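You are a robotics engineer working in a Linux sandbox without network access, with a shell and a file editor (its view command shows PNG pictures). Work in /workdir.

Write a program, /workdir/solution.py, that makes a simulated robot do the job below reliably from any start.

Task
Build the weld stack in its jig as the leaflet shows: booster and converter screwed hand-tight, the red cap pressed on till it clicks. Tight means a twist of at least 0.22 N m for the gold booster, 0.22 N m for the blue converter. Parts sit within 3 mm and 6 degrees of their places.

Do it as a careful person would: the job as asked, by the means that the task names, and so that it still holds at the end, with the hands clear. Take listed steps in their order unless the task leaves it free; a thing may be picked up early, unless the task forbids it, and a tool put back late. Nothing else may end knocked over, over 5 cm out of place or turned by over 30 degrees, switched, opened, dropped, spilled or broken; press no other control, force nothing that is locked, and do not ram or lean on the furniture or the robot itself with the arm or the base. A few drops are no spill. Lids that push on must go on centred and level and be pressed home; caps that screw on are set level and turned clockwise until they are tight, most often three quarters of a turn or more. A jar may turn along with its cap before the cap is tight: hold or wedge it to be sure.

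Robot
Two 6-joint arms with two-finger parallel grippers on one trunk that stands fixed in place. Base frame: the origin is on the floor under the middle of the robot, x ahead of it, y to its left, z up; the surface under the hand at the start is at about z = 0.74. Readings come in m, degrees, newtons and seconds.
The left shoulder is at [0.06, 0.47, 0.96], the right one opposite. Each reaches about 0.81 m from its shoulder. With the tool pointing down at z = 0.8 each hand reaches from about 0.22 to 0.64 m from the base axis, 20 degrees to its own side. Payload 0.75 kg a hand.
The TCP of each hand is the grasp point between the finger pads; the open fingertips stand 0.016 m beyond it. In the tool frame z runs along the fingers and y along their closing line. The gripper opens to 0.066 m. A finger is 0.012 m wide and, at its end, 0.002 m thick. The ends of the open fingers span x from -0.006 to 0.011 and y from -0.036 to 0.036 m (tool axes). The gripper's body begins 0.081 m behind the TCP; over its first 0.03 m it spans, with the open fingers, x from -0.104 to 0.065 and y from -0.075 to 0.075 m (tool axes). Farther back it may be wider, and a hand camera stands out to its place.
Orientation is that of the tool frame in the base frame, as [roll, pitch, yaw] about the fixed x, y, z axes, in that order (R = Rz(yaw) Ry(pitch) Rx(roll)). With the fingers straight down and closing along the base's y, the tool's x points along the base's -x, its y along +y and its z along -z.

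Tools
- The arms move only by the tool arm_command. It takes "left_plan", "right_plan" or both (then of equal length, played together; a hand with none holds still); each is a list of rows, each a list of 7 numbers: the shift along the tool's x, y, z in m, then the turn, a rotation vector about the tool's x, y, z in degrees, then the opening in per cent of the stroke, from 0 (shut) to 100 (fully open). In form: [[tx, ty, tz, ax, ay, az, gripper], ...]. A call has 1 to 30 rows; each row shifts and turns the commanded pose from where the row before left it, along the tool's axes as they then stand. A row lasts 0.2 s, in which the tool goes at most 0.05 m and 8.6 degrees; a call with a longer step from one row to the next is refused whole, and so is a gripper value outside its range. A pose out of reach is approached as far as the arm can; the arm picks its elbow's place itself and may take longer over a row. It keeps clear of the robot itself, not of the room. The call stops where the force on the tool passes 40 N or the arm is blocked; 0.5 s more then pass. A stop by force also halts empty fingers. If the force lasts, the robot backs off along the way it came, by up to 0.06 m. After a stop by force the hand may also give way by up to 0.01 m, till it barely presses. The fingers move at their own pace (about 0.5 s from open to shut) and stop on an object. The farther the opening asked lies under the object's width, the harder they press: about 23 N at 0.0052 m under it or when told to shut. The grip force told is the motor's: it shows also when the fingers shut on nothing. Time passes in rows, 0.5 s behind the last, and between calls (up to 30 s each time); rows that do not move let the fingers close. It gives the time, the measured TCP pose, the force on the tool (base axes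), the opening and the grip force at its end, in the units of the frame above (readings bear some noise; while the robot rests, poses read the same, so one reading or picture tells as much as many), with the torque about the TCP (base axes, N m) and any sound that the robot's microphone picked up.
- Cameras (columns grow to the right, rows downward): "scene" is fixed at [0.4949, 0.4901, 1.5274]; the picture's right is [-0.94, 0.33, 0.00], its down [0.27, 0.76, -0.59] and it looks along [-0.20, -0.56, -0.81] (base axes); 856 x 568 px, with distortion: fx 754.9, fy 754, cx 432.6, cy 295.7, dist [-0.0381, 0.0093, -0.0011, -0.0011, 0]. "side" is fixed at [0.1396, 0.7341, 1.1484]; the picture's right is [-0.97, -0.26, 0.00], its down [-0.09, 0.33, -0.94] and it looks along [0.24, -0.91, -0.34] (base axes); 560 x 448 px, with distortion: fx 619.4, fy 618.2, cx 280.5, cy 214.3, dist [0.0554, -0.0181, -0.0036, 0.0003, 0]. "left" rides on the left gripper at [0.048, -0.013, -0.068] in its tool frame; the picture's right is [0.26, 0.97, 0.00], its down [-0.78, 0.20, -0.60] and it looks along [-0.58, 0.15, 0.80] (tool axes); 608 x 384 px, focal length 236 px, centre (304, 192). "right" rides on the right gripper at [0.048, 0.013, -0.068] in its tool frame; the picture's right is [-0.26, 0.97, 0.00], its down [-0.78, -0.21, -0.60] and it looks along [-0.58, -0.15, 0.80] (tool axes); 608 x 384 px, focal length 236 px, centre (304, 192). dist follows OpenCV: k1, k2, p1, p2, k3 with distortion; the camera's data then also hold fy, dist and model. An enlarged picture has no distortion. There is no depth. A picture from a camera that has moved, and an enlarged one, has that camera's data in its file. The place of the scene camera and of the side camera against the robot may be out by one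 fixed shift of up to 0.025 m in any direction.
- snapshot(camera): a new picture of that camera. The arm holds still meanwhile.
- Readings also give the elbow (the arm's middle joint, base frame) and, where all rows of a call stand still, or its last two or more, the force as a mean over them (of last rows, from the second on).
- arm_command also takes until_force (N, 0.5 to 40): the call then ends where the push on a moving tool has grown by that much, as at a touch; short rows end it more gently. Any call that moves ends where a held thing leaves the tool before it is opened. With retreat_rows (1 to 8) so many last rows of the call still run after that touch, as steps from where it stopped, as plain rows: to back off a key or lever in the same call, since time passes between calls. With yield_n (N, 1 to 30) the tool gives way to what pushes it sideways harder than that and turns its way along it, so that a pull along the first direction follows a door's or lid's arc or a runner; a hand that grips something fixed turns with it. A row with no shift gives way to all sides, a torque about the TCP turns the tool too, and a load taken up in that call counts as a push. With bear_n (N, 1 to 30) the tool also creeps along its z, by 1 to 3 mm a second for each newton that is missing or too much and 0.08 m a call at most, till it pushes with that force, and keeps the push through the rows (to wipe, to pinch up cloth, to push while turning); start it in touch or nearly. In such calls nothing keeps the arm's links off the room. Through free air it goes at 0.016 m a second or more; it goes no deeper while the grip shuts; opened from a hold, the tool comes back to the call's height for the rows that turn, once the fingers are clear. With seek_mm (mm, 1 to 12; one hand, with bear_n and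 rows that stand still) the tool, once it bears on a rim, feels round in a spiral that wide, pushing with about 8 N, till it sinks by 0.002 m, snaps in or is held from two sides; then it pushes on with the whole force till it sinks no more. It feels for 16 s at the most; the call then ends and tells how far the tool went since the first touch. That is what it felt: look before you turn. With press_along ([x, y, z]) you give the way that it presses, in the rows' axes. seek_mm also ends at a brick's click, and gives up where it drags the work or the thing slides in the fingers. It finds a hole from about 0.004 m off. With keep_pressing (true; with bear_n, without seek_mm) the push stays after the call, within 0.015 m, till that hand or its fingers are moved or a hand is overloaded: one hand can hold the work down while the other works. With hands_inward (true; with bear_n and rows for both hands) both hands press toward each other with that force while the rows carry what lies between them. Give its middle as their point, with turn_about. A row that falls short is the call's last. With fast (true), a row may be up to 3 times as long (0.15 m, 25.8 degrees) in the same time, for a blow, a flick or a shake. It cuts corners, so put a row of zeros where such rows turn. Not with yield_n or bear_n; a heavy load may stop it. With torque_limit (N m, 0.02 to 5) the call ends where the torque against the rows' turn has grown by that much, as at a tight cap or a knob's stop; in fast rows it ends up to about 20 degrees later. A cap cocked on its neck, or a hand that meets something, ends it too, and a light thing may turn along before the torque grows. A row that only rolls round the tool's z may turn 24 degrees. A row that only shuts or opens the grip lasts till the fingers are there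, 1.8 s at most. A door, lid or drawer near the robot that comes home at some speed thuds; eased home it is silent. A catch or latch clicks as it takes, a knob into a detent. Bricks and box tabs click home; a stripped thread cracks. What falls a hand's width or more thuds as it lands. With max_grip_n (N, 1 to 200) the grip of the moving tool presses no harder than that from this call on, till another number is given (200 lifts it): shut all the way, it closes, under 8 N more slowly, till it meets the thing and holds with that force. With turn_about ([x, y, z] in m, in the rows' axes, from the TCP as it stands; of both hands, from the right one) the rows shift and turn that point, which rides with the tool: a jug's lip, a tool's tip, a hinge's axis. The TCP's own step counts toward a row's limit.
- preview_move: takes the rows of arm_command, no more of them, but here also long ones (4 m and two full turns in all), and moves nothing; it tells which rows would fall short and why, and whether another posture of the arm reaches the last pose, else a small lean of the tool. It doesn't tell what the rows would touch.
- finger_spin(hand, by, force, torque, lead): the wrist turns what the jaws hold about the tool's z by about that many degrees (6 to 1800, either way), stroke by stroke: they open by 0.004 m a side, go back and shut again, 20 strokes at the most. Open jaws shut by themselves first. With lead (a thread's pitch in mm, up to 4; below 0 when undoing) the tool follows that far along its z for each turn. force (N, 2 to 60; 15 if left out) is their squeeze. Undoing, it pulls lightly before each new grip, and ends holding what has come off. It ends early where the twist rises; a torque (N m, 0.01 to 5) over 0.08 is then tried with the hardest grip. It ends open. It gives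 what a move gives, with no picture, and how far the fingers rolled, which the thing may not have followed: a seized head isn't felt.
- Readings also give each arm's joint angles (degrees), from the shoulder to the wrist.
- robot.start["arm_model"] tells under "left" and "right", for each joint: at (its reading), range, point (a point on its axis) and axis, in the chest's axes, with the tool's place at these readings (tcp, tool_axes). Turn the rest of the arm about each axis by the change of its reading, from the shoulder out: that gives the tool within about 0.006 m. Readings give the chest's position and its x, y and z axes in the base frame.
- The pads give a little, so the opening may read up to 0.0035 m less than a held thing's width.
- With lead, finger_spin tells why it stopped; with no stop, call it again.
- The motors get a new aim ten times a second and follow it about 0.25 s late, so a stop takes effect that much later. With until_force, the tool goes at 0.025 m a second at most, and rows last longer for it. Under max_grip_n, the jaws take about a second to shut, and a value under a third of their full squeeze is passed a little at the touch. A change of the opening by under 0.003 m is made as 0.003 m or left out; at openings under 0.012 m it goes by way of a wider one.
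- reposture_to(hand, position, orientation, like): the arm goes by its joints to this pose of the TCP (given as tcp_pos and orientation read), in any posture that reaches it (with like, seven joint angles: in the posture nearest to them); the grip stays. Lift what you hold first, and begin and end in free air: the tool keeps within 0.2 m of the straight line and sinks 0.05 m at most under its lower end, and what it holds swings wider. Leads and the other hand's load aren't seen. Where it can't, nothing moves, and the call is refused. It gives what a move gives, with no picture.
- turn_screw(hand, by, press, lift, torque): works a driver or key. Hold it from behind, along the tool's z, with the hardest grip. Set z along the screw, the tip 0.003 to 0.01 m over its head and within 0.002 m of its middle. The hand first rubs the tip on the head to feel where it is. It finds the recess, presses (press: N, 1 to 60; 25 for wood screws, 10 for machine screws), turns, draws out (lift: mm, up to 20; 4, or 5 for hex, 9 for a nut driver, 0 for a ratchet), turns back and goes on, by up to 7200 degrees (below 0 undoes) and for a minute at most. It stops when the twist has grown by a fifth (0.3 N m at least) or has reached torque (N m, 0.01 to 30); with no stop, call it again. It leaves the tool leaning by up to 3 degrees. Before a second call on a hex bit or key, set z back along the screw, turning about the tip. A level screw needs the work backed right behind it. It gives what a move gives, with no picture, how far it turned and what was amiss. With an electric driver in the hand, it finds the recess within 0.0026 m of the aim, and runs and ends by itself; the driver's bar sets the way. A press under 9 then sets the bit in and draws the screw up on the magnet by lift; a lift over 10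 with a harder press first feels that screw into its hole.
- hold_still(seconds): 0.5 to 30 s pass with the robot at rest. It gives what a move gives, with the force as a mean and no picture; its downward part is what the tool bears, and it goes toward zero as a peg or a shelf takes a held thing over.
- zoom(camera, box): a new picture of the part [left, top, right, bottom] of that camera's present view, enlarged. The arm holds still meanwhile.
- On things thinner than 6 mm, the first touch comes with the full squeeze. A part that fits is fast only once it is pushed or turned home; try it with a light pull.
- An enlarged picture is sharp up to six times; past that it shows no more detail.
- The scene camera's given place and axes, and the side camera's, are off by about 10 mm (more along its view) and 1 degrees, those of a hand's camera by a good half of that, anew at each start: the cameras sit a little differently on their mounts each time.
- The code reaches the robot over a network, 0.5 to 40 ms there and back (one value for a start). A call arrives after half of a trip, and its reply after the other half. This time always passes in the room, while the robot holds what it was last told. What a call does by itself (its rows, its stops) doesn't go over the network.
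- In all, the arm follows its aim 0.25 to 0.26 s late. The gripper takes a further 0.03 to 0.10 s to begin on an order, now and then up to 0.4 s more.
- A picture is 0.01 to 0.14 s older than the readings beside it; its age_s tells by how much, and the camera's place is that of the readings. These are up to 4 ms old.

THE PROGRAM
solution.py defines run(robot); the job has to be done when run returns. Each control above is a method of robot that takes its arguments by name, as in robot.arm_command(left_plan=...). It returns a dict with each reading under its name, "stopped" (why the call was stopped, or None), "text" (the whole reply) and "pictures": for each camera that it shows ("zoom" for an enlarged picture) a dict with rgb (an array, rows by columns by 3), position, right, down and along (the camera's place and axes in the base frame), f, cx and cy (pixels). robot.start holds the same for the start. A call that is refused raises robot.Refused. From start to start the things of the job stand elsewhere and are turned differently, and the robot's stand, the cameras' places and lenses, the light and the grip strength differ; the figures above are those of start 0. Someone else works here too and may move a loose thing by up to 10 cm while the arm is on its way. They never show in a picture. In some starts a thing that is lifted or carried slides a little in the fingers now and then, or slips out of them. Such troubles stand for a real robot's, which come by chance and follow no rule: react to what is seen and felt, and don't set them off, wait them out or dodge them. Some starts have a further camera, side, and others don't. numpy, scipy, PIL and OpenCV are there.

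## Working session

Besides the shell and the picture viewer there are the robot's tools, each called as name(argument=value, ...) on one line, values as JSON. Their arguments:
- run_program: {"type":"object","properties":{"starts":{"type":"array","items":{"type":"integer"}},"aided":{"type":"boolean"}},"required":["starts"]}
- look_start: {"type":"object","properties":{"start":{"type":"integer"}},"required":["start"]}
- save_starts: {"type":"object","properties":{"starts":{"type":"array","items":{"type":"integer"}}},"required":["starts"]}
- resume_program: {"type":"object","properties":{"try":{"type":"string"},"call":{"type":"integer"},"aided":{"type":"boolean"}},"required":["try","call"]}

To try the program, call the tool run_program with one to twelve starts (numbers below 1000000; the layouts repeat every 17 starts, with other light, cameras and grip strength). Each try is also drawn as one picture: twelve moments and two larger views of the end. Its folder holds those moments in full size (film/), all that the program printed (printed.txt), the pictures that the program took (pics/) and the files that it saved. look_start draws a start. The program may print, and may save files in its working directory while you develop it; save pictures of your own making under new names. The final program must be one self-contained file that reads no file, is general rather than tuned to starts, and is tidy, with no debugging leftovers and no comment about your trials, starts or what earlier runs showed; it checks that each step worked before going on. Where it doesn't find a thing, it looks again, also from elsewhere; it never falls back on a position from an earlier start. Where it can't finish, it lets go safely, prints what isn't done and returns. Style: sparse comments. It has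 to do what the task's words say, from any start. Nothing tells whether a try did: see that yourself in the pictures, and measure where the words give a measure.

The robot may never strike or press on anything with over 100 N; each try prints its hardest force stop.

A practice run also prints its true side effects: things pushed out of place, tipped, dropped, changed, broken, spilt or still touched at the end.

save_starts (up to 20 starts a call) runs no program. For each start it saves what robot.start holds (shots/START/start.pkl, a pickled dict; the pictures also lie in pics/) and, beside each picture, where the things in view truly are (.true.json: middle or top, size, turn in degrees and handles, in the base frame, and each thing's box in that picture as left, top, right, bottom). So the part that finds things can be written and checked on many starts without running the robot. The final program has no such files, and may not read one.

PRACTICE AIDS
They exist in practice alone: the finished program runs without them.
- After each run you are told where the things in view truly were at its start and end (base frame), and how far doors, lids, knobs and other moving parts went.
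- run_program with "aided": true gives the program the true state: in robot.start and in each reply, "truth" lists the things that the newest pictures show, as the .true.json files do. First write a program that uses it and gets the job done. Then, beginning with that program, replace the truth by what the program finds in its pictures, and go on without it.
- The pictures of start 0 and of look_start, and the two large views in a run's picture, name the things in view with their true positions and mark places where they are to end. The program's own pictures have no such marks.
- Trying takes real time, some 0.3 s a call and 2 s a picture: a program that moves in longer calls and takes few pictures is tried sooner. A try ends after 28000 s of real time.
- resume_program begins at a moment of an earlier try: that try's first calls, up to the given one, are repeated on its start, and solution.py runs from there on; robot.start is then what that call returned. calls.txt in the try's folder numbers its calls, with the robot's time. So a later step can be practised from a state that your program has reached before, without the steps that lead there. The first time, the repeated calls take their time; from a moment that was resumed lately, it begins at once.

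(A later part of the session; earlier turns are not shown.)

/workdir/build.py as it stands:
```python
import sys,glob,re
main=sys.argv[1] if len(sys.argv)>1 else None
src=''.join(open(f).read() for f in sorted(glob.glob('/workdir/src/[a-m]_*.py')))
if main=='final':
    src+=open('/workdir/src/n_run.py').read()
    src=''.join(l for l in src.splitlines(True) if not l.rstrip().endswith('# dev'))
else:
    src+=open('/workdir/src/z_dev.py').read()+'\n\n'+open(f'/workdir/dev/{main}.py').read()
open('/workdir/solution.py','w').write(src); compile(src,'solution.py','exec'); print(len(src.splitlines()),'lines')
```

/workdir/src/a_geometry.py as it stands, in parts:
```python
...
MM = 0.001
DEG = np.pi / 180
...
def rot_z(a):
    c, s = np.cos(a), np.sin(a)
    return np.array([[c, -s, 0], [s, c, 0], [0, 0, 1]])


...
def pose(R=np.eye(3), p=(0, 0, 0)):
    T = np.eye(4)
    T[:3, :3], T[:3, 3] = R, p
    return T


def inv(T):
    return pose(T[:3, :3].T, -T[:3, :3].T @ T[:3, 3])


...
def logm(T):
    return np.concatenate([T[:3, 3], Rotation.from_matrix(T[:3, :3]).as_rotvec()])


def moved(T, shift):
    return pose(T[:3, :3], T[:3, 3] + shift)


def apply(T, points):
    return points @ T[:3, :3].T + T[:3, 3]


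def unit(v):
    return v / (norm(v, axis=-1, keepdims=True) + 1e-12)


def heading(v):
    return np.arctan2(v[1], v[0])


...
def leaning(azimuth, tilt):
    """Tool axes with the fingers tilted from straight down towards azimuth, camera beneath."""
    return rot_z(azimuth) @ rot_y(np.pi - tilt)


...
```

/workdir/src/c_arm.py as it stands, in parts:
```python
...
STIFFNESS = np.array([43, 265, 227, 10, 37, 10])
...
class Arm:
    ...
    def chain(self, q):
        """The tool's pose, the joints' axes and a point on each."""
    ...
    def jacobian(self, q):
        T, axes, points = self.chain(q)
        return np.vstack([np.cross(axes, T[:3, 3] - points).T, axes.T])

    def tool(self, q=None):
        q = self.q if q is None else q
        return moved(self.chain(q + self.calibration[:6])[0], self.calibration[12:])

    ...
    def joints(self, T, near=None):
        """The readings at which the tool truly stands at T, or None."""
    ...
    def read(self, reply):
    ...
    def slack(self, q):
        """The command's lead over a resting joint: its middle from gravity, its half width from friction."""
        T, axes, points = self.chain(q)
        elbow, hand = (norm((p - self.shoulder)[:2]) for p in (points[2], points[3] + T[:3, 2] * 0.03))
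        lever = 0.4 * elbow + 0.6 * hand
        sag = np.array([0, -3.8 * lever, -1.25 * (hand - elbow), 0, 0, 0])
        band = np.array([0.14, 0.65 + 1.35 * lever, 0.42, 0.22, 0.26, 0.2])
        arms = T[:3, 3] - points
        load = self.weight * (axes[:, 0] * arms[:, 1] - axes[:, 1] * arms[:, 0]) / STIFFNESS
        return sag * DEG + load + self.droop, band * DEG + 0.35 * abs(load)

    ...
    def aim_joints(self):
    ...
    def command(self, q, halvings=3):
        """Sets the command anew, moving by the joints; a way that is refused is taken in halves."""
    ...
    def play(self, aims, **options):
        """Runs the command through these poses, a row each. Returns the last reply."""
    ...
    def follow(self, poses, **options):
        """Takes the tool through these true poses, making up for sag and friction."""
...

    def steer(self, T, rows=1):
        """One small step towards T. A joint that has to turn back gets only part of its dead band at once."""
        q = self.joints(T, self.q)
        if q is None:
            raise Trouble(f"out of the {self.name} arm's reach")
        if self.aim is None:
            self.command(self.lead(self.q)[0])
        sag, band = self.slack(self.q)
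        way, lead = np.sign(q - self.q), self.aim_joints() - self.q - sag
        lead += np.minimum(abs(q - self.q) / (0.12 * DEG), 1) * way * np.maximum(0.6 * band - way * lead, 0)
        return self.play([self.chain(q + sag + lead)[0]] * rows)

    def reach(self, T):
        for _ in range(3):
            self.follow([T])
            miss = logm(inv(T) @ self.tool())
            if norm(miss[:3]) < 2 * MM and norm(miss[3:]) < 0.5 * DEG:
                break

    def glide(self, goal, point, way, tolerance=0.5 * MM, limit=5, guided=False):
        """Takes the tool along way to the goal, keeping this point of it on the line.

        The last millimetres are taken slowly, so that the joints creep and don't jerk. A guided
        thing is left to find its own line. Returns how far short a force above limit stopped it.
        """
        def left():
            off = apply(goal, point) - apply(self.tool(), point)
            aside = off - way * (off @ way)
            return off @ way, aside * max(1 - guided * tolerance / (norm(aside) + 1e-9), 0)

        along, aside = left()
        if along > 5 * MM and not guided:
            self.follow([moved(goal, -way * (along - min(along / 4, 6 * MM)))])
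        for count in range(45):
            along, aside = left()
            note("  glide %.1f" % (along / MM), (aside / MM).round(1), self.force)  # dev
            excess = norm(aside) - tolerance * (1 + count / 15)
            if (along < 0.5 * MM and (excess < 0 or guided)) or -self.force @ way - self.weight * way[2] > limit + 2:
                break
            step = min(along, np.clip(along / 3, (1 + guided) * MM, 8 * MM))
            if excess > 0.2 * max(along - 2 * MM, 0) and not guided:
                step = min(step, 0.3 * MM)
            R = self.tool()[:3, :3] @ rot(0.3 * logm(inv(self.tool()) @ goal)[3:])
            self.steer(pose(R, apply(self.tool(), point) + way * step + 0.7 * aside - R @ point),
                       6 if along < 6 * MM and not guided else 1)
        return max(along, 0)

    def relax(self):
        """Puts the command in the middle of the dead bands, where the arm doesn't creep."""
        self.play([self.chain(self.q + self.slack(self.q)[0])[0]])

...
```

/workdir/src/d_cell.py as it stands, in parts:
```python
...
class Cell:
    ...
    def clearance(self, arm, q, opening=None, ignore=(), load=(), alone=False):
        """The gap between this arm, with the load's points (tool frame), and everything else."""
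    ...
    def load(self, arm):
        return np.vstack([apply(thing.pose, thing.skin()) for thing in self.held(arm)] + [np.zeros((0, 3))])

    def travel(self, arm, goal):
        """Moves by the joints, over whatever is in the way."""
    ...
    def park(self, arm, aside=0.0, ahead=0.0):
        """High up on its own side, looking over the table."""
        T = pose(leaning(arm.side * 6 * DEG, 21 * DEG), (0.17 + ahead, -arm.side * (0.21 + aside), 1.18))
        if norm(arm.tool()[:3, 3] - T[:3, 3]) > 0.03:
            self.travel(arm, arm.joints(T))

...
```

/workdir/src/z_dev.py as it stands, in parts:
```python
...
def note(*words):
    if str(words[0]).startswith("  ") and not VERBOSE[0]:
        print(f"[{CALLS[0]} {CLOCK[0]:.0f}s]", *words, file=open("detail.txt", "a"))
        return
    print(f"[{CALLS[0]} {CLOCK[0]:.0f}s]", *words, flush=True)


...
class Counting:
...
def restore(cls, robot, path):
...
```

View /workdir/start0/pics/000_scene.png

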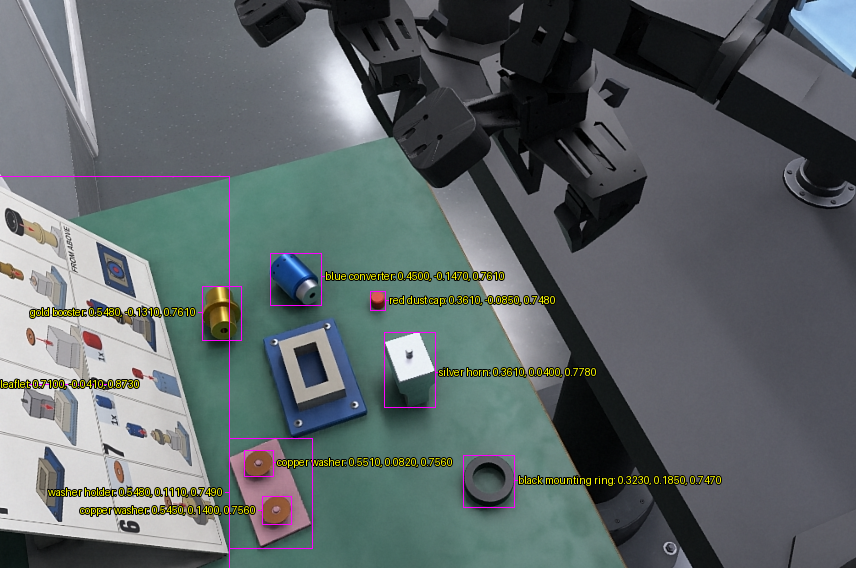

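```bash
cd /workdir && ls runs | tail -30 && cat runs/024_start0/printed.txt | head -80 && ls runs/024_start0 runs/024_start0/dbg; cat runs/021_start0/printed.txt | cut -c1-220 | head -80
```

```text
002_start0
003_start0
004_start0
005_start0
005_start14
006_start0
006_start17
006_start7
006_start8
007_start0
008_start0
009_start0
010_start0
011_start0
012_start0
013_start0
014_start0
015_start0
016_start0
017_start0
018_start0
019_start0
020_start0
021_start0
022_start0
023_start0
024_start0
025_start0
026_start0
027_start0
[110 122s] bring horn 1.31 right 32 0
[114 126s] before horn | horn 0.69
[128 144s] short 0.5 miss [ 0.2 -0.7 -0.4  0.   0.2  0.1]
[140 156s] held horn | jig 0.71 horn 0.64
[140 156s] in hand moved [ 0.1 -0.8 -0.2 -1.  -0.   0. ]
[168 196s] over [ 0.5 -0.2 21.4]
[171 199s] lowered [ 0.7  8.1 19.1] [-0.2 -1.5  9.8]
[220 280s] over [-1.1  0.6 23. ]
[223 283s] lowered [-0.1  6.2 17.1] [-1.8 -1.6  9.2]
[270 360s] over [ 1.1  1.3 24.1]
[273 362s] lowered [-0.9  4.9 16.1] [-3.8 -3.6 10.9]
[282 376s] measure horn | jig 0.76 horn 0.22 ; jig 0.74 horn 0.35
[282 376s] measured [ 0.59 -0.54 -0.99] lean 2.7 [ 0.4689 -0.0096  0.7872]
[282 376s] bring first washer 1.11 left 25 0
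[287 383s] before first washer | first washer 0.69
[321 436s] short 0.4 miss [ 0.8 -0.4 -0.4  0.1 -0.   0.1]
[333 448s] held first washer | jig 0.31 first washer 0.77 horn 0.21
[333 448s] in hand moved [ 0.1 -0.7  0.6  0.1 -0.2 -0. ]
[335 449s] over [ 0.5 -0.5 22.9]
[335 449s] lowered [ 0.5 -0.5 22.9] [-1.8  1.3  5.8]
[339 452s] over [ 1.3 -0.6 22.4]
[339 452s] lowered [ 1.3 -0.6 22.4] [ 1.4 -1.3 11.8]
[343 456s] over [ 1.7  0.  22.6]
[343 456s] lowered [ 0.9 -0.5 22.6] [-0.4 -0.8  5.9]
[348 459s] over [ 1.1 -0.2 21.2]
[348 459s] lowered [ 1.6 -1.1 21.2] [1.3 0.2 5.7]
[351 462s] over [-0.5 -2.1 19.2]
[351 462s] lowered [ 0.4 -1.6 19.2] [ 0.5 -0.3  6.3]
[355 464s] over [ 0.5 -2.3 23.1]
[355 464s] lowered [ 0.  -1.5 23.1] [ 2.5 -5.4  8.9]
[361 469s] over [ 2.6  3.3 20.2]
[361 469s] lowered [ 1.6  1.5 20.2] [ 1.5 -1.4  5.1]
[363 471s] over [ 1.6  2.7 20.4]
[363 471s] lowered [ 2.1  0.8 20.4] [ 3.4 -3.4  5.3]
[366 473s] over [-0.   1.2 20.3]
[366 473s] lowered [ 1.7  0.2 20.3] [0.6 0.1 5.4]
[373 478s] over [-0.3 -0.2 21.8]
[373 478s] lowered [ 1.6  0.3 21.8] [ 1.1 -0.9  8.7]
[380 487s] over [-0.4 -3.7 19.3]
[380 487s] lowered [ 0.6 -2.  19.3] [ 1.2 -2.3  5.4]
[383 490s] over [ 3.2 -4.2 19.1]
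[383 490s] lowered [ 2.6 -2.3 19.1] [ 0.2 -1.3  5.9]
[403 510s] over [ 2.2 -2.4 19.2]
[403 510s] lowered [ 0.5 -1.4 19.2] [-0.3 -0.6  6.9]
[407 516s] over [ 2.2 -0.2 18.9]
[407 516s] lowered [ 0.2 -0.7 18.9] [ 2.3 -1.9  5.6]
Traceback (most recent call last):
  File "solution.py", line 1471, in run
    arm,g=job.bring(thing,base,h*MM,gate*MM); job.release(arm,thing,g); job.measure(arm,thing,base,h*MM); job.built.append(thing)
          ~~~~~~~~~^^^^^^^^^^^^^^^^^^^^^^^^^
  File "solution.py", line 1374, in bring
    self.insert(arm, thing, pose(goal[:3, :3], seat()[:3, 3]), gate)
    ~~~~~~~~~~~^^^^^^^^^^^^^^^^^^^^^^^^^^^^^^^^^^^^^^^^^^^^^^^^^^^^^
  File "solution.py", line 1344, in insert
    raise Trouble(f"the {thing.name} doesn't go in")
<run_path>.Trouble: the first washer doesn't go in
runs/024_start0:
calls.txt
dbg
detail.txt
film
film.png
pics
printed.txt
solution.py

runs/024_start0/dbg:
0114_0_before.png
0140_0_held.png
0282_0_measure.png
0282_1_measure.png
0287_0_before.png
0333_0_held.png
[110 121s] 0.7254746267481971 right 0.0 29.999999999999996
[110 121s] 0.7826757884393443 right 0.0 25.0
[110 121s] 0.8209412594123895 left 180.0 25.0
[110 121s] 0.8241042181879804 right 0.0 35.0
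[110 121s] 0.8481601458212147 left 180.0 29.999999999999996
[110 121s] 1.0619752316816737 left 180.0 35.0
[114 126s] before horn | horn 0.71
[114 126s] moved by [ 0.1556  0.3409 -0.5873]
[116 128s]   glide 25.4 [ 1.3 -0.   0. ] [-3.4 -3.2  0.8]
[117 128s]   glide 17.0 [ 0.5 -0.4 -0.2] [-3.2 -2.6  0.3]
[118 129s]   glide 11.1 [ 0.2 -0.3 -0.2] [-3.7 -4.   1.5]
[119 130s]   glide 7.6 [-0.3  0.8  0.5] [-1.8 -3.4  0.4]
[120 130s]   glide 5.3 [-0.2  0.1  0.1] [-2.5 -4.9  1.7]
[121 131s]   glide 3.1 [0.3 0.1 0.1] [-2.  -4.1  0.8]
[122 132s]   glide 2.0 [ 0.3 -0.4 -0.2] [-1.9 -4.   0.8]
[123 133s]   glide 1.4 [-0.1  0.2  0.1] [-3.1 -3.3  0.9]
[124 134s]   glide -0.4 [-0.3 -0.9 -0.5] [-2.7 -3.7  0.7]
[124 134s] short 0 miss [-1.0362 -0.2537  0.4097  0.1568 -0.2039 -0.1983]
[126 136s] opening 0.0418 for 0.042
[132 143s] CHECKPOINT hover 132
[134 144s] hold horn | jig 0.67 horn 0.67
[134 144s] in hand moved [-0.2682 -1.1617 -0.0986 -0.5501  0.1046  0.5291] cam [-0.0333  0.0979 -0.0018 -0.0134  0.027  -0.0191] base [-0.      0.     -0.     -0.0001  0.     -0.0001]
[135 145s]   glide 4.4 [0.  0.1 0. ] [ 5.6  4.9 -4.8]
[136 146s]   glide 0.5 [1.8 0.6 0. ] [ 4.2  2.6 -3. ]
[137 146s]   glide 0.8 [0.7 0.1 0. ] [-3.5 -4.1 -2.6]
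[138 147s]   glide 1.1 [0.5 0.1 0. ] [-5.7 -4.2 -3. ]
[139 148s]   glide 0.4 [ 0.3 -0.   0. ] [-3.3 -2.3 -2.2]
[140 149s]   glide 0.4 [-0.2  0.   0. ] [-2.4 -2.5 -2.7]
[140 149s] at [ 0.1589 -0.0349 22.391 ]
[141 167s] None | ["right joints allow a turn about the tool's z of: [240.0, -100.0]", 'the right tool went since the first touch: [-0.0021, -0.0005, -0.0007]'] [-3.  -0.5  7.1]
[141 167s] at [ 0.1742  2.1708 -0.3398] [ 1.4007 -1.0872 -0.5066]
[143 169s]   glide 29.2 [0.6 0.5 0. ] [-2.3 -0.7 -3.6]
[144 170s]   glide 26.0 [1.1 1.3 0. ] [ 0.8  3.3 -7. ]
[145 170s]   glide 20.5 [1.3 2.  0. ] [-1.   0.3 -6.4]
[146 171s]   glide 15.2 [0.3 1.8 0. ] [-1.3 -0.6 -5.8]
[147 172s]   glide 10.5 [-0.1  1.5  0. ] [-1.3  0.2 -6.1]
[148 173s]   glide 7.8 [-0.5  0.9  0. ] [ 1.   0.1 -5.4]
[149 173s]   glide 2.3 [-0.7 -1.2  0. ] [ 4.4  4.  -5.3]
[150 174s]   glide -0.2 [ 0.1 -1.   0. ] [ 5.2  4.3 -5. ]
[152 175s] hold horn | jig 0.70 horn 0.65
[152 175s] in hand moved [ 1.1718  0.2752 -1.34    0.673  -3.2395 -0.3791] cam [-0.0449 -0.0441 -0.2581  0.0288  0.0191  0.0145] base [-0.      0.0001 -0.0001 -0.0001  0.     -0.0001]
[153 176s]   glide 4.6 [1.5 1.8 0. ] [-5.6 -4.9 -3.4]
[154 177s]   glide 4.3 [0.  0.7 0. ] [-5.1 -4.4 -3.1]
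[155 178s]   glide 0.8 [0.3 1.2 0. ] [ 1.8  1.5 -2.1]
[156 178s]   glide -0.2 [0.8 1.4 0. ] [-1.8 -2.8 -3.2]
[156 178s] at [-0.7584 -1.3812 21.8285]
[157 197s] None | ["right joints allow a turn about the tool's z of: [240.0, -110.0]", 'the right tool went since the first touch: [-0.0029, -0.0021, -0.0002]'] [4.  8.6 1.1]
[157 197s] at [-0.0352  0.649   0.3346] [ 1.9483 -2.1411  0.3097]
[159 198s]   glide 27.9 [0.6 0.2 0. ] [-4.8 -1.2 -3.1]
[160 199s]   glide 27.8 [0.9 0.8 0. ] [ 3.5  4.9 -6.1]
[161 200s]   glide 22.1 [0.8 3.9 0. ] [ 1.   2.  -6.3]
[162 201s]   glide 16.8 [-0.1  2.9  0. ] [-1.8 -0.1 -5.4]
[163 202s]   glide 9.9 [-0.8  0.9  0. ] [-0.7 -1.2 -6.1]
[164 202s]   glide 7.1 [0.3 0.4 0. ] [ 3.7  2.9 -4.5]
[165 203s]   glide 7.1 [1.1 0.9 0. ] [ 2.7  2.1 -5.6]
[166 204s]   glide 6.3 [1.7 0.8 0. ] [ 0.4  1.3 -5.3]
[167 205s]   glide 4.3 [0.2 1.  0. ] [ 2.1  2.2 -5.4]
[168 205s]   glide 2.1 [-0.6  0.4  0. ] [ 1.5  1.4 -6.4]
[169 206s]   glide 0.3 [-0.6  0.   0. ] [ 4.3  2.8 -4.9]
[171 207s] hold horn | jig 0.70 horn 0.70
[171 207s] in hand moved [ 1.1633  0.0426 -0.9909  0.2197 -4.7051 -0.0574] cam [-0.0746 -0.0715 -0.4319  0.0317  0.0057  0.0127] base [-0.0001  0.     -0.0001 -0.0001  0.0001 -0.    ]
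[172 208s]   glide 2.4 [-0.2  1.7  0. ] [-6.1 -4.6 -4. ]
[173 209s]   glide 0.9 [-0.1  0.5  0. ] [-5.8 -5.2 -2.4]
[174 210s]   glide 1.7 [-2.1 -2.2  0. ] [ 3.   2.7 -2.3]
[175 210s]   glide -3.6 [1.  0.7 0. ] [ 5.   4.6 -3.1]
[175 210s] at [ 0.5336 -0.7217 18.4179]
[176 229s] stopped in row 2 (right hand): it sank and bears again, or is held from two sides; the commanded pose is now the measured one | ["right joints allow a turn about the tool's z of: [230.0, -110.0]", 'the right t
[176 229s] at [ 0.6204  3.3329 -3.8781] [ 1.536  -1.5283 -0.2652]
[178 231s]   glide 32.4 [ 0.3 -2.   0. ] [-3.5 -1.6 -2.7]
[179 232s]   glide 30.6 [1.  0.8 0. ] [ 1.1  4.5 -6.2]
[180 232s]   glide 26.4 [0.8 3.1 0. ] [ 1.3  1.5 -7. ]
[181 233s]   glide 17.6 [-0.5  2.   0. ] [-0.7 -0.7 -5.3]
[182 234s]   glide 10.3 [0.4 0.5 0. ] [-0.1 -1.3 -5.6]
[183 234s]   glide 5.4 [-0.6 -0.8  0. ] [ 3.8  4.4 -5. ]
[184 235s]   glide 3.8 [-0.8 -1.1  0. ] [ 4.5  4.9 -4.4]
[185 236s]   glide 1.8 [-0.7 -0.8  0. ] [ 6.4  5.6 -4.5]
[186 237s]   glide 0.5 [-0.9 -0.9  0. ] [ 5.6  5.9 -4.3]
[187 238s]   glide 0.1 [1.6 0.9 0. ] [ 6.5  4.9 -4.2]
[189 238s] hold horn | jig 0.71 horn 0.68
[189 238s] in hand moved [ 0.5708 -0.2046 -4.2535  0.2409 -5.408   0.0802] cam [-0.1085  0.035   0.25   -0.0121  0.0007 -0.0057] base [-0.0002  0.0001 -0.0002 -0.0001 -0.     -0.    ]
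```

```bash
cd /workdir && cat > dev/t3.py <<'EOF'
def run(robot):
    job=restore(Stack,Counting(robot),'/workdir/runs/015_start0/ck_109.pkl')
    for arm in job.arms: arm.weight=0
    for arm in job.arms: job.park(arm)
    rng=np.random.default_rng(1); data=[]
    for arm in job.arms:
        n=0
        while n<16:
            p=np.array([rng.uniform(.3,.5),-arm.side*rng.uniform(-.0,.35),rng.uniform(.98,1.05)])
            R=leaning(heading(p-arm.shoulder)+rng.uniform(-80,80)*DEG,rng.uniform(10,70)*DEG)@rot_z(rng.uniform(-20,20)*DEG)
            q=arm.joints(pose(R,p))
            if q is None or abs(q[4])<20*DEG or job.clearance(arm,q)<0.06: continue
            try:
                job.travel(arm,q)
                out=[]
                for s in (1,-1):
                    arm.command(q+s*4*DEG); arm.command(q); arm.read(job.robot.hold_still(seconds=1.0)); out.append(arm.q.copy())
            except Trouble as e:
                note(e); continue
            data.append((arm.name,q,out[0],out[1])); n+=1
        job.park(arm)
    pickle.dump(data,open('sag.pkl','wb'))
EOF
python3 build.py t3
```

```text
1487 lines
```

resume_program(try="015_start0", call=109)

```text
start 0: the program ran to its end; ended at 397 s after 227 calls; force stops 0; side effects: none; picture: runs/028_start0/film.png
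truly, at the start (base frame, m): silver horn middle [0.361, 0.04, 0.778], turned 89.0 degrees; copper washer middle [0.545, 0.14, 0.756], turned -84.0 degrees; black mounting ring middle [0.323, 0.185, 0.747], turned 24.0 degrees; copper washer middle [0.551, 0.082, 0.756], turned -84.0 degrees; gold booster middle [0.548, -0.131, 0.761], turned -93.0 degrees; blue converter middle [0.45, -0.147, 0.761], turned 111.0 degrees; red dust cap middle [0.361, -0.085, 0.748], turned 89.0 degrees; washer holder middle [0.548, 0.111, 0.749], turned -84.0 degrees; leaflet middle [0.71, -0.041, 0.873], turned -87.0 degrees
truly, at the end (base frame, m): silver horn middle [0.361, 0.04, 0.778], turned 89.0 degrees; copper washer middle [0.545, 0.14, 0.756], turned -84.0 degrees; black mounting ring middle [0.323, 0.185, 0.747], turned 24.0 degrees; copper washer middle [0.551, 0.082, 0.756], turned -84.0 degrees; gold booster middle [0.548, -0.131, 0.761], turned -93.0 degrees; blue converter middle [0.45, -0.147, 0.761], turned 111.0 degrees; red dust cap middle [0.361, -0.085, 0.748], turned 89.0 degrees
```

```bash
cd /workdir && cat > dev/lib.py <<'EOF'
import sys,glob
src=''.join(open(f).read() for f in sorted(glob.glob('/workdir/src/[a-m]_*.py')))+open('/workdir/src/z_dev.py').read()
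exec(compile(src,'lib','exec'),globals())
EOF
cat > dev/ana4.py <<'EOF'
exec(open('/workdir/dev/lib.py').read())
job=restore(Stack,None,'/workdir/runs/015_start0/ck_109.pkl')
data=pickle.load(open('/workdir/runs/028_start0/sag.pkl','rb'))
arms={a.name:a for a in job.arms}
rows={j:[] for j in range(6)}
for name,q,a,b in data:
    arm=arms[name]; mid=(a+b)/2; sag=(q-mid)/DEG; band=(a-b)/2/DEG
    T,axes,points=arm.chain(mid+arm.calibration[:6])
    def mom(v,j): return axes[j,0]*v[1]-axes[j,1]*v[0]
    for j in range(6):
        rows[j].append((sag[j],band[j],mom(T[:3,2],j),mom(T[:3,0],j),mom(points[2]-points[j],j) if j==1 else 0,mom(points[3]-points[2],j) if j in(1,2) else 0,name=='left'))
for j in range(6):
    r=np.array(rows[j]); A=r[:,2:6]
    c=np.linalg.lstsq(A,r[:,0],rcond=None)[0]
    B=np.c_[np.ones(len(r)),abs(r[:,0])]
    d=np.linalg.lstsq(B,r[:,1],rcond=None)[0]
    print('J',j+1,'sag coef deg',c.round(2),'Nm',(c*DEG*STIFFNESS[j]).round(2),'rms',r[:,0].std().round(2),(r[:,0]-A@c).std().round(3),'band',d.round(2),(r[:,1]-B@d).std().round(3), 'resid by arm',[ (r[:,0]-A@c)[r[:,6]==k].mean().round(2) for k in (0,1)],[ (r[:,1]-B@d)[r[:,6]==k].mean().round(2) for k in (0,1)])
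for j in (1,2,3,4): print(np.array(rows[j])[:,:2].T.round(2))
EOF
python3 dev/ana4.py
```

```text
J 1 sag coef deg [0. 0. 0. 0.] Nm [0. 0. 0. 0.] rms 0.05 0.051 band [ 0.11 -0.33] 0.06 resid by arm [np.float64(-0.0), np.float64(0.01)] [np.float64(0.01), np.float64(-0.01)]
J 2 sag coef deg [ 0.18 -0.13  3.53  2.19] Nm [ 0.84 -0.61 16.33 10.15] rms 0.3 0.09 band [0.43 0.46] 0.07 resid by arm [np.float64(0.05), np.float64(-0.05)] [np.float64(-0.03), np.float64(0.03)]
J 3 sag coef deg [0.11 0.18 0.   1.45] Nm [0.43 0.71 0.   5.74] rms 0.12 0.109 band [0.26 0.12] 0.142 resid by arm [np.float64(0.0), np.float64(0.0)] [np.float64(0.05), np.float64(-0.05)]
J 4 sag coef deg [0.5  0.01 0.   0.  ] Nm [0.09 0.   0.   0.  ] rms 0.27 0.161 band [ 0.17 -0.08] 0.147 resid by arm [np.float64(0.0), np.float64(0.06)] [np.float64(-0.02), np.float64(0.02)]
J 5 sag coef deg [ 0.35 -0.03  0.    0.  ] Nm [ 0.22 -0.02  0.    0.  ] rms 0.17 0.123 band [0.26 0.06] 0.115 resid by arm [np.float64(0.05), np.float64(-0.0)] [np.float64(0.01), np.float64(-0.01)]
J 6 sag coef deg [ 0.   -0.52  0.    0.  ] Nm [ 0.   -0.09  0.    0.  ] rms 0.16 0.149 band [ 0.21 -0.7 ] 0.134 resid by arm [np.float64(-0.0), np.float64(-0.0)] [np.float64(-0.0), np.float64(0.0)]
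[[-0.92 -1.42 -0.8  -1.   -1.2  -1.37 -0.98 -1.23 -0.7  -1.27 -1.21 -0.83 -1.15 -0.78 -1.48 -0.65 -1.12 -1.89 -1.34 -0.9  -1.15 -1.07 -1.21 -0.89 -1.62 -1.15 -0.97 -0.5  -0.82 -1.44 -1.37 -0.8 ]
 [ 0.92  1.15  0.72  0.89  0.83  0.98  0.87  0.86  0.65  0.96  0.99  0.86  1.02  0.84  0.96  0.77  1.06  1.37  1.08  0.84  1.02  0.97  1.    0.89  1.23  0.93  0.87  0.66  0.76  1.18  1.06  0.89]]
[[-0.28 -0.34 -0.28 -0.48 -0.44 -0.18 -0.35 -0.41 -0.36 -0.43 -0.54 -0.43 -0.79 -0.43 -0.19 -0.31 -0.39 -0.49 -0.4  -0.24 -0.44 -0.5  -0.4  -0.39 -0.22 -0.24 -0.4  -0.27 -0.25 -0.41 -0.26 -0.38]
 [ 0.29  0.2   0.27  0.32  0.58  0.38  0.41  0.27  0.37  0.46  0.39  0.33  0.49  0.25  0.4   0.28  0.23 -0.25  0.37  0.22  0.31  0.25  0.44  0.32  0.05  0.41  0.18  0.35  0.28  0.29  0.3   0.18]]
[[ 0.25 -0.42 -0.03 -0.23 -0.18  0.38 -0.33  0.09  0.21  0.3   0.04  0.14 -0.35 -0.3  -0.13  0.46  0.01  0.14  0.38  0.27  0.09 -0.05  0.06 -0.06 -0.33 -0.31  0.12  0.55  0.56 -0.05 -0.39  0.04]
 [ 0.12  0.13 -0.03  0.22  0.08  0.2   0.01  0.21 -0.07  0.2   0.16  0.17  0.15  0.29  0.2  -0.01  0.17  0.01  0.3  -0.14  0.24  0.51 -0.05  0.12  0.11  0.14  0.13  0.45 -0.11  0.34  0.25  0.3 ]]
[[-0.03  0.   -0.01  0.14 -0.02 -0.03  0.02 -0.39 -0.07  0.07  0.08  0.11  0.37  0.27 -0.03 -0.01 -0.17 -0.08 -0.03 -0.24 -0.07 -0.01 -0.11  0.13 -0.31 -0.12 -0.12 -0.06 -0.43  0.05 -0.31 -0.07]
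 [ 0.48  0.39  0.29  0.29  0.07  0.2   0.23  0.26  0.23  0.26  0.37  0.4   0.27  0.31  0.09  0.34  0.3   0.37  0.26  0.24  0.29  0.15  0.06  0.28  0.29  0.14  0.05  0.4   0.36  0.12  0.24  0.52]]
```

```bash
cd /workdir && python3 - <<'EOF'
import re
p='src/c_arm.py'; s=open(p).read()
s=s.replace("load = self.weight * (axes","load = (self.weight + 0.5) * (axes")
a=s.index("    def steer(self"); b=s.index("    def reach(self")
s=s[:a]+'''    def nudge(self, by, rows=1):
        """Shifts the command without turning it, which the joints follow most evenly."""
        return self.play([moved(self.aim, by)] * rows)

    def easy_way(self):
        """The way down on which waist, shoulder and elbow all keep turning one way."""
        _, axes, points = self.chain(self.q)
        waist, shoulder, elbow = unit(np.cross(axes[:3], points[3] - points[:3]))
        return unit(shoulder + elbow + 0.25 * waist)

'''+s[b:]
a=s.index("    def glide(self"); b=s.index("    def relax(self")
s=s[:a]+'''    def glide(self, goal, point, way, finest=0.5 * MM):
        """Takes this point of the tool along way to the goal. Returns by how much it is off at the end.

        It is steered only as far as shoulder and elbow needn't turn back, and goes slowly at the end,
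        so that the joints creep and don't jerk.
        """
        start = self.tool()
        self.follow([moved(start, way * k * MM) for k in (1, 2, 3)])
        lag = 0
        while True:
            off = goal - apply(self.tool(), point)
            along = off @ way
            note("  glide %.1f" % (along / MM), ((off - way * along) / MM).round(1), "lag %.1f" % (lag / MM), self.force)  # dev
            if along < 0.6 * finest or lag > 9 * MM:
                return off
            step = np.clip(along / 5, finest, 4 * MM)
            rates = np.linalg.inv(self.jacobian(self.q))[1:3, :3]
            aside = 0.6 * (off - way * along)
            sideways = rot_z(heading(self.tool()[:3, 3] - self.shoulder))[:, 1]
            sideways = sideways * (sideways @ aside)
            against = (-(rates @ (aside - sideways)) / (rates @ way * step)).max()
            self.nudge(way * step + sideways + (aside - sideways) / max(against, 1), 5 if along < 8 * MM else 3)
            lag = max(lag + step - (along - (goal - apply(self.tool(), point)) @ way), 0)

'''+s[b:]
open(p,'w').write(s)
EOF
cat > dev/t3.py <<'EOF'
def run(robot):
    job=restore(Stack,Counting(robot),'/workdir/runs/021_start0/ck_132.pkl')
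    arm=job.arms[0]; job.arms[1].weight=0; arm.weight=3.6; arm.aim=None
    horn=job.horn; rng=np.random.default_rng(0)
    T0=arm.tool(); point=horn.pose[:3,3]
    note(arm.q/DEG, arm.easy_way())
    for k in range(12):
        goal=moved(T0,np.array([rng.uniform(-20,10),rng.uniform(-20,10),rng.uniform(5,30)])*MM)
        way=arm.easy_way()
        arm.reach(moved(goal,-way*0.035)); arm.reach(moved(goal,-way*0.022))
        off=arm.glide(apply(goal,point),point,way)
        note(k,(off/MM).round(2),(logm(goal@inv(arm.tool()))[3:]/DEG).round(2))
EOF
python3 build.py t3
```

```text
1471 lines
```

resume_program(try="021_start0", call=132)

```text
start 0: the program ran to its end; ended at 417 s after 231 calls; force stops 0; side effects: stack horn is still touched; picture: runs/029_start0/film.png
truly, at the start (base frame, m): silver horn middle [0.361, 0.04, 0.778], turned 89.0 degrees; copper washer middle [0.545, 0.14, 0.756], turned -84.0 degrees; black mounting ring middle [0.323, 0.185, 0.747], turned 24.0 degrees; copper washer middle [0.551, 0.082, 0.756], turned -84.0 degrees; gold booster middle [0.548, -0.131, 0.761], turned -93.0 degrees; blue converter middle [0.45, -0.147, 0.761], turned 111.0 degrees; red dust cap middle [0.361, -0.085, 0.748], turned 89.0 degrees; washer holder middle [0.548, 0.111, 0.749], turned -84.0 degrees; leaflet middle [0.71, -0.041, 0.873], turned -87.0 degrees
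truly, at the end (base frame, m): silver horn middle [0.467, -0.017, 0.83], turned 89.0 degrees; copper washer middle [0.545, 0.14, 0.756], turned -84.0 degrees; black mounting ring middle [0.323, 0.185, 0.747], turned 24.0 degrees; copper washer middle [0.551, 0.082, 0.756], turned -84.0 degrees; gold booster middle [0.548, -0.131, 0.761], turned -93.0 degrees; blue converter middle [0.45, -0.147, 0.761], turned 111.0 degrees; red dust cap middle [0.361, -0.085, 0.748], turned 89.0 degrees; washer holder middle [0.548, 0.111, 0.749], turned -84.0 degrees; leaflet middle [0.71, -0.041, 0.873], turned -87.0 degrees
[132 0s] [ 40.9464  48.3155  60.8047  27.9201  56.1067 -62.3913] [-0.1693  0.0212 -0.9853]
[152 166s] 0 [ 0.8   1.31 -0.04] [-1.63 -0.44  0.59]
[169 185s] 1 [-0.19  0.05  0.26] [-1.68 -1.11  0.65]
[193 214s] 2 [-0.49 -1.2   0.75] [-2.29 -0.04  0.64]
[209 232s] 3 [0.43 0.33 1.69] [-1.31 -1.04  0.16]
[227 254s] 4 [0.02 0.11 1.23] [-1.68 -1.39  0.76]
[244 274s] 5 [-0.2   0.01  1.35] [-1.15 -1.36  0.83]
[261 293s] 6 [ 0.97  0.76 -0.27] [-1.34 -1.2   0.8 ]
[284 321s] 7 [ 0.28  0.18 -0.14] [-1.96 -0.42  0.64]
[301 342s] 8 [ 0.36 -0.16 -0.17] [-1.56 -1.05  0.49]
[326 373s] 9 [ 0.47  0.2  -0.19] [-1.6  -0.71  0.37]
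[345 396s] 10 [ 0.75  0.32 -0.24] [-1.6  -0.86  0.88]
[363 417s] 11 [ 0.23  1.2  -0.28] [-1.38 -1.1   0.76]
```

```bash
cd /workdir && head -90 runs/029_start0/detail.txt
```

```text
[140 150s]   glide 20.1 [ 3.9 -6.1 -0.8] lag 0.0 [ 2.8  0.7 -1.1]
[141 151s]   glide 17.5 [ 3.2 -4.6 -0.6] lag 1.4 [ 2.   0.5 -2.2]
[142 152s]   glide 16.6 [ 0.9 -2.7 -0.2] lag 4.0 [ 1.3  0.7 -1.8]
[143 153s]   glide 13.2 [-0.4 -1.4  0. ] lag 3.9 [ 0.1  0.2 -2.2]
[144 154s]   glide 10.1 [-0.2 -0.7  0. ] lag 3.4 [ 0.8  0.7 -2.5]
[145 155s]   glide 8.6 [-0.3 -0.1  0.1] lag 3.9 [ 2.5  0.3 -1.9]
[146 156s]   glide 6.3 [-0.5  0.2  0.1] lag 3.3 [ 1.4  1.  -2. ]
[147 158s]   glide 2.1 [ 0.7  1.8 -0.1] lag 0.4 [ 1.   1.4 -1.9]
[148 160s]   glide 1.7 [ 0.8  2.  -0.1] lag 0.5 [-0.1 -0.7 -2. ]
[149 161s]   glide 1.2 [ 0.7  1.8 -0.1] lag 0.6 [-1.4 -1.  -3.2]
[150 163s]   glide 0.9 [ 0.4  1.7 -0. ] lag 0.7 [ 0.   0.6 -3.4]
[151 164s]   glide 0.5 [ 0.5  1.3 -0.1] lag 0.8 [ 0.7  1.2 -2. ]
[152 166s]   glide -0.1 [ 0.8  1.3 -0.1] lag 0.7 [ 1.1  0.3 -2.1]
[159 172s]   glide 21.1 [ 3.  -7.4 -0.7] lag 0.0 [-0.6 -1.1 -1.9]
[160 173s]   glide 17.9 [ 2.  -5.1 -0.5] lag 0.8 [ 1.2  1.5 -1.4]
[161 174s]   glide 16.7 [ 0.8 -4.  -0.2] lag 3.2 [ 0.7  0.6 -1.6]
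[162 175s]   glide 12.6 [ 0.1 -2.1 -0.1] lag 2.4 [ 1.3  0.7 -1.6]
[163 176s]   glide 9.9 [-1.5 -1.6  0.2] lag 2.2 [ 1.7 -0.5 -1.3]
[164 178s]   glide 7.6 [-1.8 -1.4  0.3] lag 1.9 [ 2.   0.7 -2. ]
[165 179s]   glide 6.2 [-1.9 -0.9  0.3] lag 2.0 [ 0.6  0.5 -1.9]
[166 181s]   glide 3.9 [-1.5 -0.2  0.3] lag 0.9 [ 1.6  0.7 -2.6]
[167 182s]   glide 3.1 [-1.6 -0.   0.3] lag 0.9 [ 0.8  1.4 -2.2]
[168 184s]   glide 1.5 [-1.2  0.1  0.2] lag 0.0 [ 1.5  1.  -2. ]
[169 185s]   glide -0.2 [-0.2  0.1  0. ] lag 0.0 [ 2.1  0.8 -1.9]
[176 191s]   glide 29.4 [  0.4 -11.3  -0.5] lag 0.0 [ 2.3  2.  -2.5]
[177 192s]   glide 26.1 [-1.2 -9.  -0.2] lag 0.6 [ 3.1  1.  -1.9]
[178 193s]   glide 24.2 [-3.3 -6.4  0.3] lag 2.8 [-2.2 -2.5 -3.5]
[179 195s]   glide 20.8 [-3.  -4.3  0.3] lag 3.3 [ 2.   1.6 -1.5]
[180 196s]   glide 17.7 [-3.1 -3.8  0.3] lag 4.3 [ 1.7  1.1 -2.5]
[181 197s]   glide 12.2 [-2.7 -2.4  0.3] lag 2.3 [ 1.5  1.8 -2.3]
[182 198s]   glide 10.1 [-2.6 -1.9  0.3] lag 2.6 [ 1.9  2.2 -1.8]
[183 199s]   glide 9.1 [-2.9 -1.9  0.4] lag 3.7 [ 0.8  0.8 -1.3]
[184 200s]   glide 7.7 [-2.8 -1.7  0.4] lag 4.1 [ 2.   1.8 -1.7]
[185 202s]   glide 4.7 [-2.  -0.8  0.3] lag 2.7 [ 2.7  1.8 -2.2]
[186 203s]   glide 4.3 [-2.3 -1.1  0.3] lag 3.2 [ 1.6  0.7 -2.5]
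[187 205s]   glide 3.5 [-1.5 -1.9  0.2] lag 3.3 [ 2.1  0.4 -2.1]
[188 206s]   glide 2.3 [-1.  -1.4  0.1] lag 2.8 [ 2.5  2.5 -2.8]
[189 208s]   glide 1.8 [-1.1 -1.6  0.1] lag 2.8 [ 1.3  1.  -2.2]
[190 210s]   glide 1.0 [-0.8 -1.3  0.1] lag 2.4 [ 1.1  0.9 -2.2]
[191 211s]   glide 0.6 [-0.8 -1.3  0.1] lag 2.5 [ 0.2 -0.3 -2.6]
[192 213s]   glide 0.4 [-0.6 -1.3  0. ] lag 2.9 [ 0.8  0.8 -2.1]
[193 214s]   glide -0.7 [-0.6 -1.2  0. ] lag 2.2 [ 2.3  1.2 -1.8]
[199 219s]   glide 21.6 [ 1.5 -7.6 -0.5] lag 0.0 [-1.4 -0.8 -1.9]
[200 220s]   glide 18.9 [ 1.7 -7.9 -0.5] lag 1.3 [ 1.1  0.9 -1.9]
[201 221s]   glide 13.4 [-1.2 -2.6  0.1] lag 0.0 [ 1.1  2.2 -1.9]
[202 222s]   glide 11.0 [-1.5 -2.3  0.2] lag 0.3 [ 1.4 -0.4 -1.7]
[203 224s]   glide 9.8 [-1.7 -1.9  0.2] lag 1.3 [ 0.1  0.  -1.8]
[204 225s]   glide 8.3 [-2.4 -2.1  0.3] lag 1.8 [ 0.7  0.4 -1.8]
[205 226s]   glide 5.3 [-1.7 -1.1  0.2] lag 0.4 [ 1.9  0.8 -1.4]
[206 228s]   glide 2.7 [-1.6 -0.3  0.2] lag 0.0 [ 1.1  0.8 -2.5]
[207 229s]   glide 2.3 [-1.4 -0.5  0.2] lag 0.1 [ 1.9  0.7 -2.2]
[208 230s]   glide 1.3 [-0.6 -0.4  0.1] lag 0.0 [ 1.4  1.2 -1.4]
[209 232s]   glide -1.7 [ 0.2  0.4 -0. ] lag 0.0 [ 1.9  1.6 -3.5]
[215 237s]   glide 19.0 [  4.3 -10.   -1. ] lag 0.0 [ 0.5  1.4 -1.5]
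[216 239s]   glide 16.5 [ 2.3 -7.  -0.6] lag 1.2 [ 0.6  0.9 -1.7]
[217 240s]   glide 12.5 [-1.1 -4.6  0. ] lag 0.6 [ 0.8  0.1 -2.4]
[218 241s]   glide 8.7 [-2.  -2.2  0.2] lag 0.0 [ 1.7  0.9 -2. ]
[219 242s]   glide 8.1 [-1.9 -2.   0.2] lag 1.1 [ 1.4 -0.4 -2.1]
[220 243s]   glide 4.1 [-0.8 -0.2  0.1] lag 0.0 [ 0.9  1.3 -1.7]
[221 245s]   glide 3.3 [-1.1 -0.3  0.2] lag 0.1 [ 0.8  1.4 -2. ]
[222 246s]   glide 2.8 [-1.  -0.1  0.2] lag 0.2 [ 0.5  0.6 -2.4]
[223 248s]   glide 2.3 [-0.9 -0.   0.1] lag 0.2 [ 0.3 -0.3 -3.5]
[224 249s]   glide 2.0 [-1.3 -0.2  0.2] lag 0.4 [ 0.5  1.6 -2.8]
[225 251s]   glide 0.9 [-0.8 -0.5  0.1] lag 0.0 [ 1.5  0.9 -2.7]
[226 252s]   glide 0.5 [-0.7 -0.5  0.1] lag 0.1 [-0.6 -0.8 -1.6]
[227 254s]   glide -1.2 [-0.2  0.1  0. ] lag 0.0 [ 1.7  1.5 -2.6]
[233 259s]   glide 17.0 [ 3.6 -5.5 -0.8] lag 0.0 [ 0.9  0.2 -2.1]
[234 260s]   glide 11.8 [ 3.8 -3.1 -0.7] lag 0.0 [ 1.9  1.4 -2.1]
[235 261s]   glide 11.4 [ 1.3 -1.1 -0.2] lag 1.9 [-1.1  0.4 -1.8]
[236 262s]   glide 9.8 [ 0.3 -1.5 -0.1] lag 2.6 [ 1.4  0.6 -1.8]
[237 264s]   glide 7.0 [ 0.4 -1.1 -0.1] lag 1.8 [ 0.3 -0.8 -1.8]
[238 265s]   glide 6.3 [-1.  -0.5  0.1] lag 2.5 [ 1.8  0.8 -2.5]
[239 267s]   glide 5.2 [-1.3 -0.3  0.2] lag 2.7 [ 0.2  0.7 -1.5]
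[240 268s]   glide 4.7 [-1.6 -0.4  0.2] lag 3.2 [ 2.5  0.8 -1.7]
[241 270s]   glide 2.9 [-1.6 -0.2  0.2] lag 2.3 [ 0.9  1.2 -1.6]
[242 271s]   glide 2.0 [-1.5 -0.1  0.2] lag 2.0 [ 0.7  0.  -2.3]
[243 273s]   glide 0.7 [-0.9 -0.5  0.1] lag 1.2 [ 0.7  0.8 -1.5]
[244 274s]   glide -1.3 [-0.4  0.1  0.1] lag 0.0 [ 1.   1.  -2.4]
[251 280s]   glide 22.6 [ 2.9 -7.9 -0.7] lag 0.0 [ 0.8 -0.2 -1.6]
[252 282s]   glide 20.0 [ 1.1 -5.3 -0.4] lag 1.4 [ 1.7  1.6 -2.1]
[253 283s]   glide 15.6 [-0.6 -2.7  0. ] lag 0.9 [ 1.   1.2 -1.5]
[254 284s]   glide 11.0 [ 0.2 -0.5 -0. ] lag 0.0 [ 2.3  2.  -2.5]
[255 285s]   glide 9.2 [-0.3 -0.2  0. ] lag 0.5 [ 1.2  0.9 -1.3]
[256 286s]   glide 8.9 [-1.2  0.3  0.2] lag 2.0 [ 0.1  0.9 -1.9]
[257 287s]   glide 6.8 [-1.7  0.3  0.3] lag 1.6 [ 2.1  0.3 -1.4]
[258 289s]   glide 4.2 [-1.1  0.7  0.2] lag 0.4 [ 1.   0.8 -2.3]
[259 290s]   glide 1.1 [ 0.9  0.7 -0.1] lag 0.0 [ 2.8  1.4 -1.1]
[260 292s]   glide 0.6 [ 1.2  0.8 -0.2] lag 0.0 [-0.3 -0.5 -2.4]
[261 293s]   glide 0.1 [ 1.   0.8 -0.1] lag 0.1 [-0.1  0.5 -2.3]
[268 299s]   glide 23.5 [ 3.3 -6.5 -0.7] lag 0.0 [ 0.4  1.1 -1.9]
```

```bash
cd /workdir && python3 - <<'EOF'
p='src/c_arm.py'; s=open(p).read()
s=s.replace('''"lag %.1f" % (lag / MM), self.force)  # dev''','''"lag %.1f" % (lag / MM), "q", (self.q / DEG).round(2), "lead", ((self.aim_joints() - self.q) / DEG).round(2))  # dev''')
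open(p,'w').write(s)
EOF
cat > dev/t3.py <<'EOF'
def run(robot):
    job=restore(Stack,Counting(robot),'/workdir/runs/021_start0/ck_132.pkl')
    arm=job.arms[0]; job.arms[1].weight=0; arm.weight=3.6; arm.aim=None
    horn=job.horn; rng=np.random.default_rng(0)
    T0=arm.tool(); point=horn.pose[:3,3]
    note(arm.q/DEG, arm.easy_way(), [x/DEG for x in arm.slack(arm.q)])
    for k in range(3):
        goal=moved(T0,np.array([rng.uniform(-20,10),rng.uniform(-20,10),rng.uniform(5,30)])*MM)
        way=arm.easy_way()
        for d in (.035,.022):
            for _ in range(3):
                arm.follow([moved(goal,-way*d)])
                note('  follow',((arm.joints(moved(goal,-way*d),arm.q)-arm.q)/DEG).round(2),'lead',((arm.aim_joints() - arm.q) / DEG).round(2))
        off=arm.glide(apply(goal,point),point,way)
        note(k,(off/MM).round(2),(logm(goal@inv(arm.tool()))[3:]/DEG).round(2))
EOF
python3 build.py t3
```

```text
1474 lines
```

resume_program(try="021_start0", call=132)

```text
start 0: the program ran to its end; ended at 216 s after 62 calls; force stops 0; side effects: stack horn is still touched; stack horn does not stay where it was left; picture: runs/030_start0/film.png
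truly, at the start (base frame, m): silver horn middle [0.361, 0.04, 0.778], turned 89.0 degrees; copper washer middle [0.545, 0.14, 0.756], turned -84.0 degrees; black mounting ring middle [0.323, 0.185, 0.747], turned 24.0 degrees; copper washer middle [0.551, 0.082, 0.756], turned -84.0 degrees; gold booster middle [0.548, -0.131, 0.761], turned -93.0 degrees; blue converter middle [0.45, -0.147, 0.761], turned 111.0 degrees; red dust cap middle [0.361, -0.085, 0.748], turned 89.0 degrees; washer holder middle [0.548, 0.111, 0.749], turned -84.0 degrees; leaflet middle [0.71, -0.041, 0.873], turned -87.0 degrees
truly, at the end (base frame, m): silver horn middle [0.464, -0.009, 0.836], turned 89.0 degrees; copper washer middle [0.545, 0.14, 0.756], turned -84.0 degrees; black mounting ring middle [0.323, 0.185, 0.747], turned 24.0 degrees; copper washer middle [0.551, 0.082, 0.756], turned -84.0 degrees; gold booster middle [0.548, -0.131, 0.761], turned -93.0 degrees; blue converter middle [0.45, -0.147, 0.761], turned 111.0 degrees; red dust cap middle [0.361, -0.085, 0.748], turned 89.0 degrees; washer holder middle [0.548, 0.111, 0.749], turned -84.0 degrees; leaflet middle [0.71, -0.041, 0.873], turned -87.0 degrees
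[132 0s] [ 40.9464  48.3155  60.8047  27.9201  56.1067 -62.3913] [-0.1693  0.0212 -0.9853] [array([ 0.    , -2.4033, -0.6672,  1.7228, -0.4659, -0.    ]), array([0.14  , 1.4301, 0.5434, 0.823 , 0.3459, 0.2   ])]
[152 166s] 0 [ 0.01  0.21 -0.24] [-2.13 -0.82  0.85]
[175 194s] 1 [ 0.28  0.24 -0.25] [-1.91 -0.57  0.44]
[194 216s] 2 [-0.14 -0.45 -0.08] [-1.4  -0.96  0.67]
```

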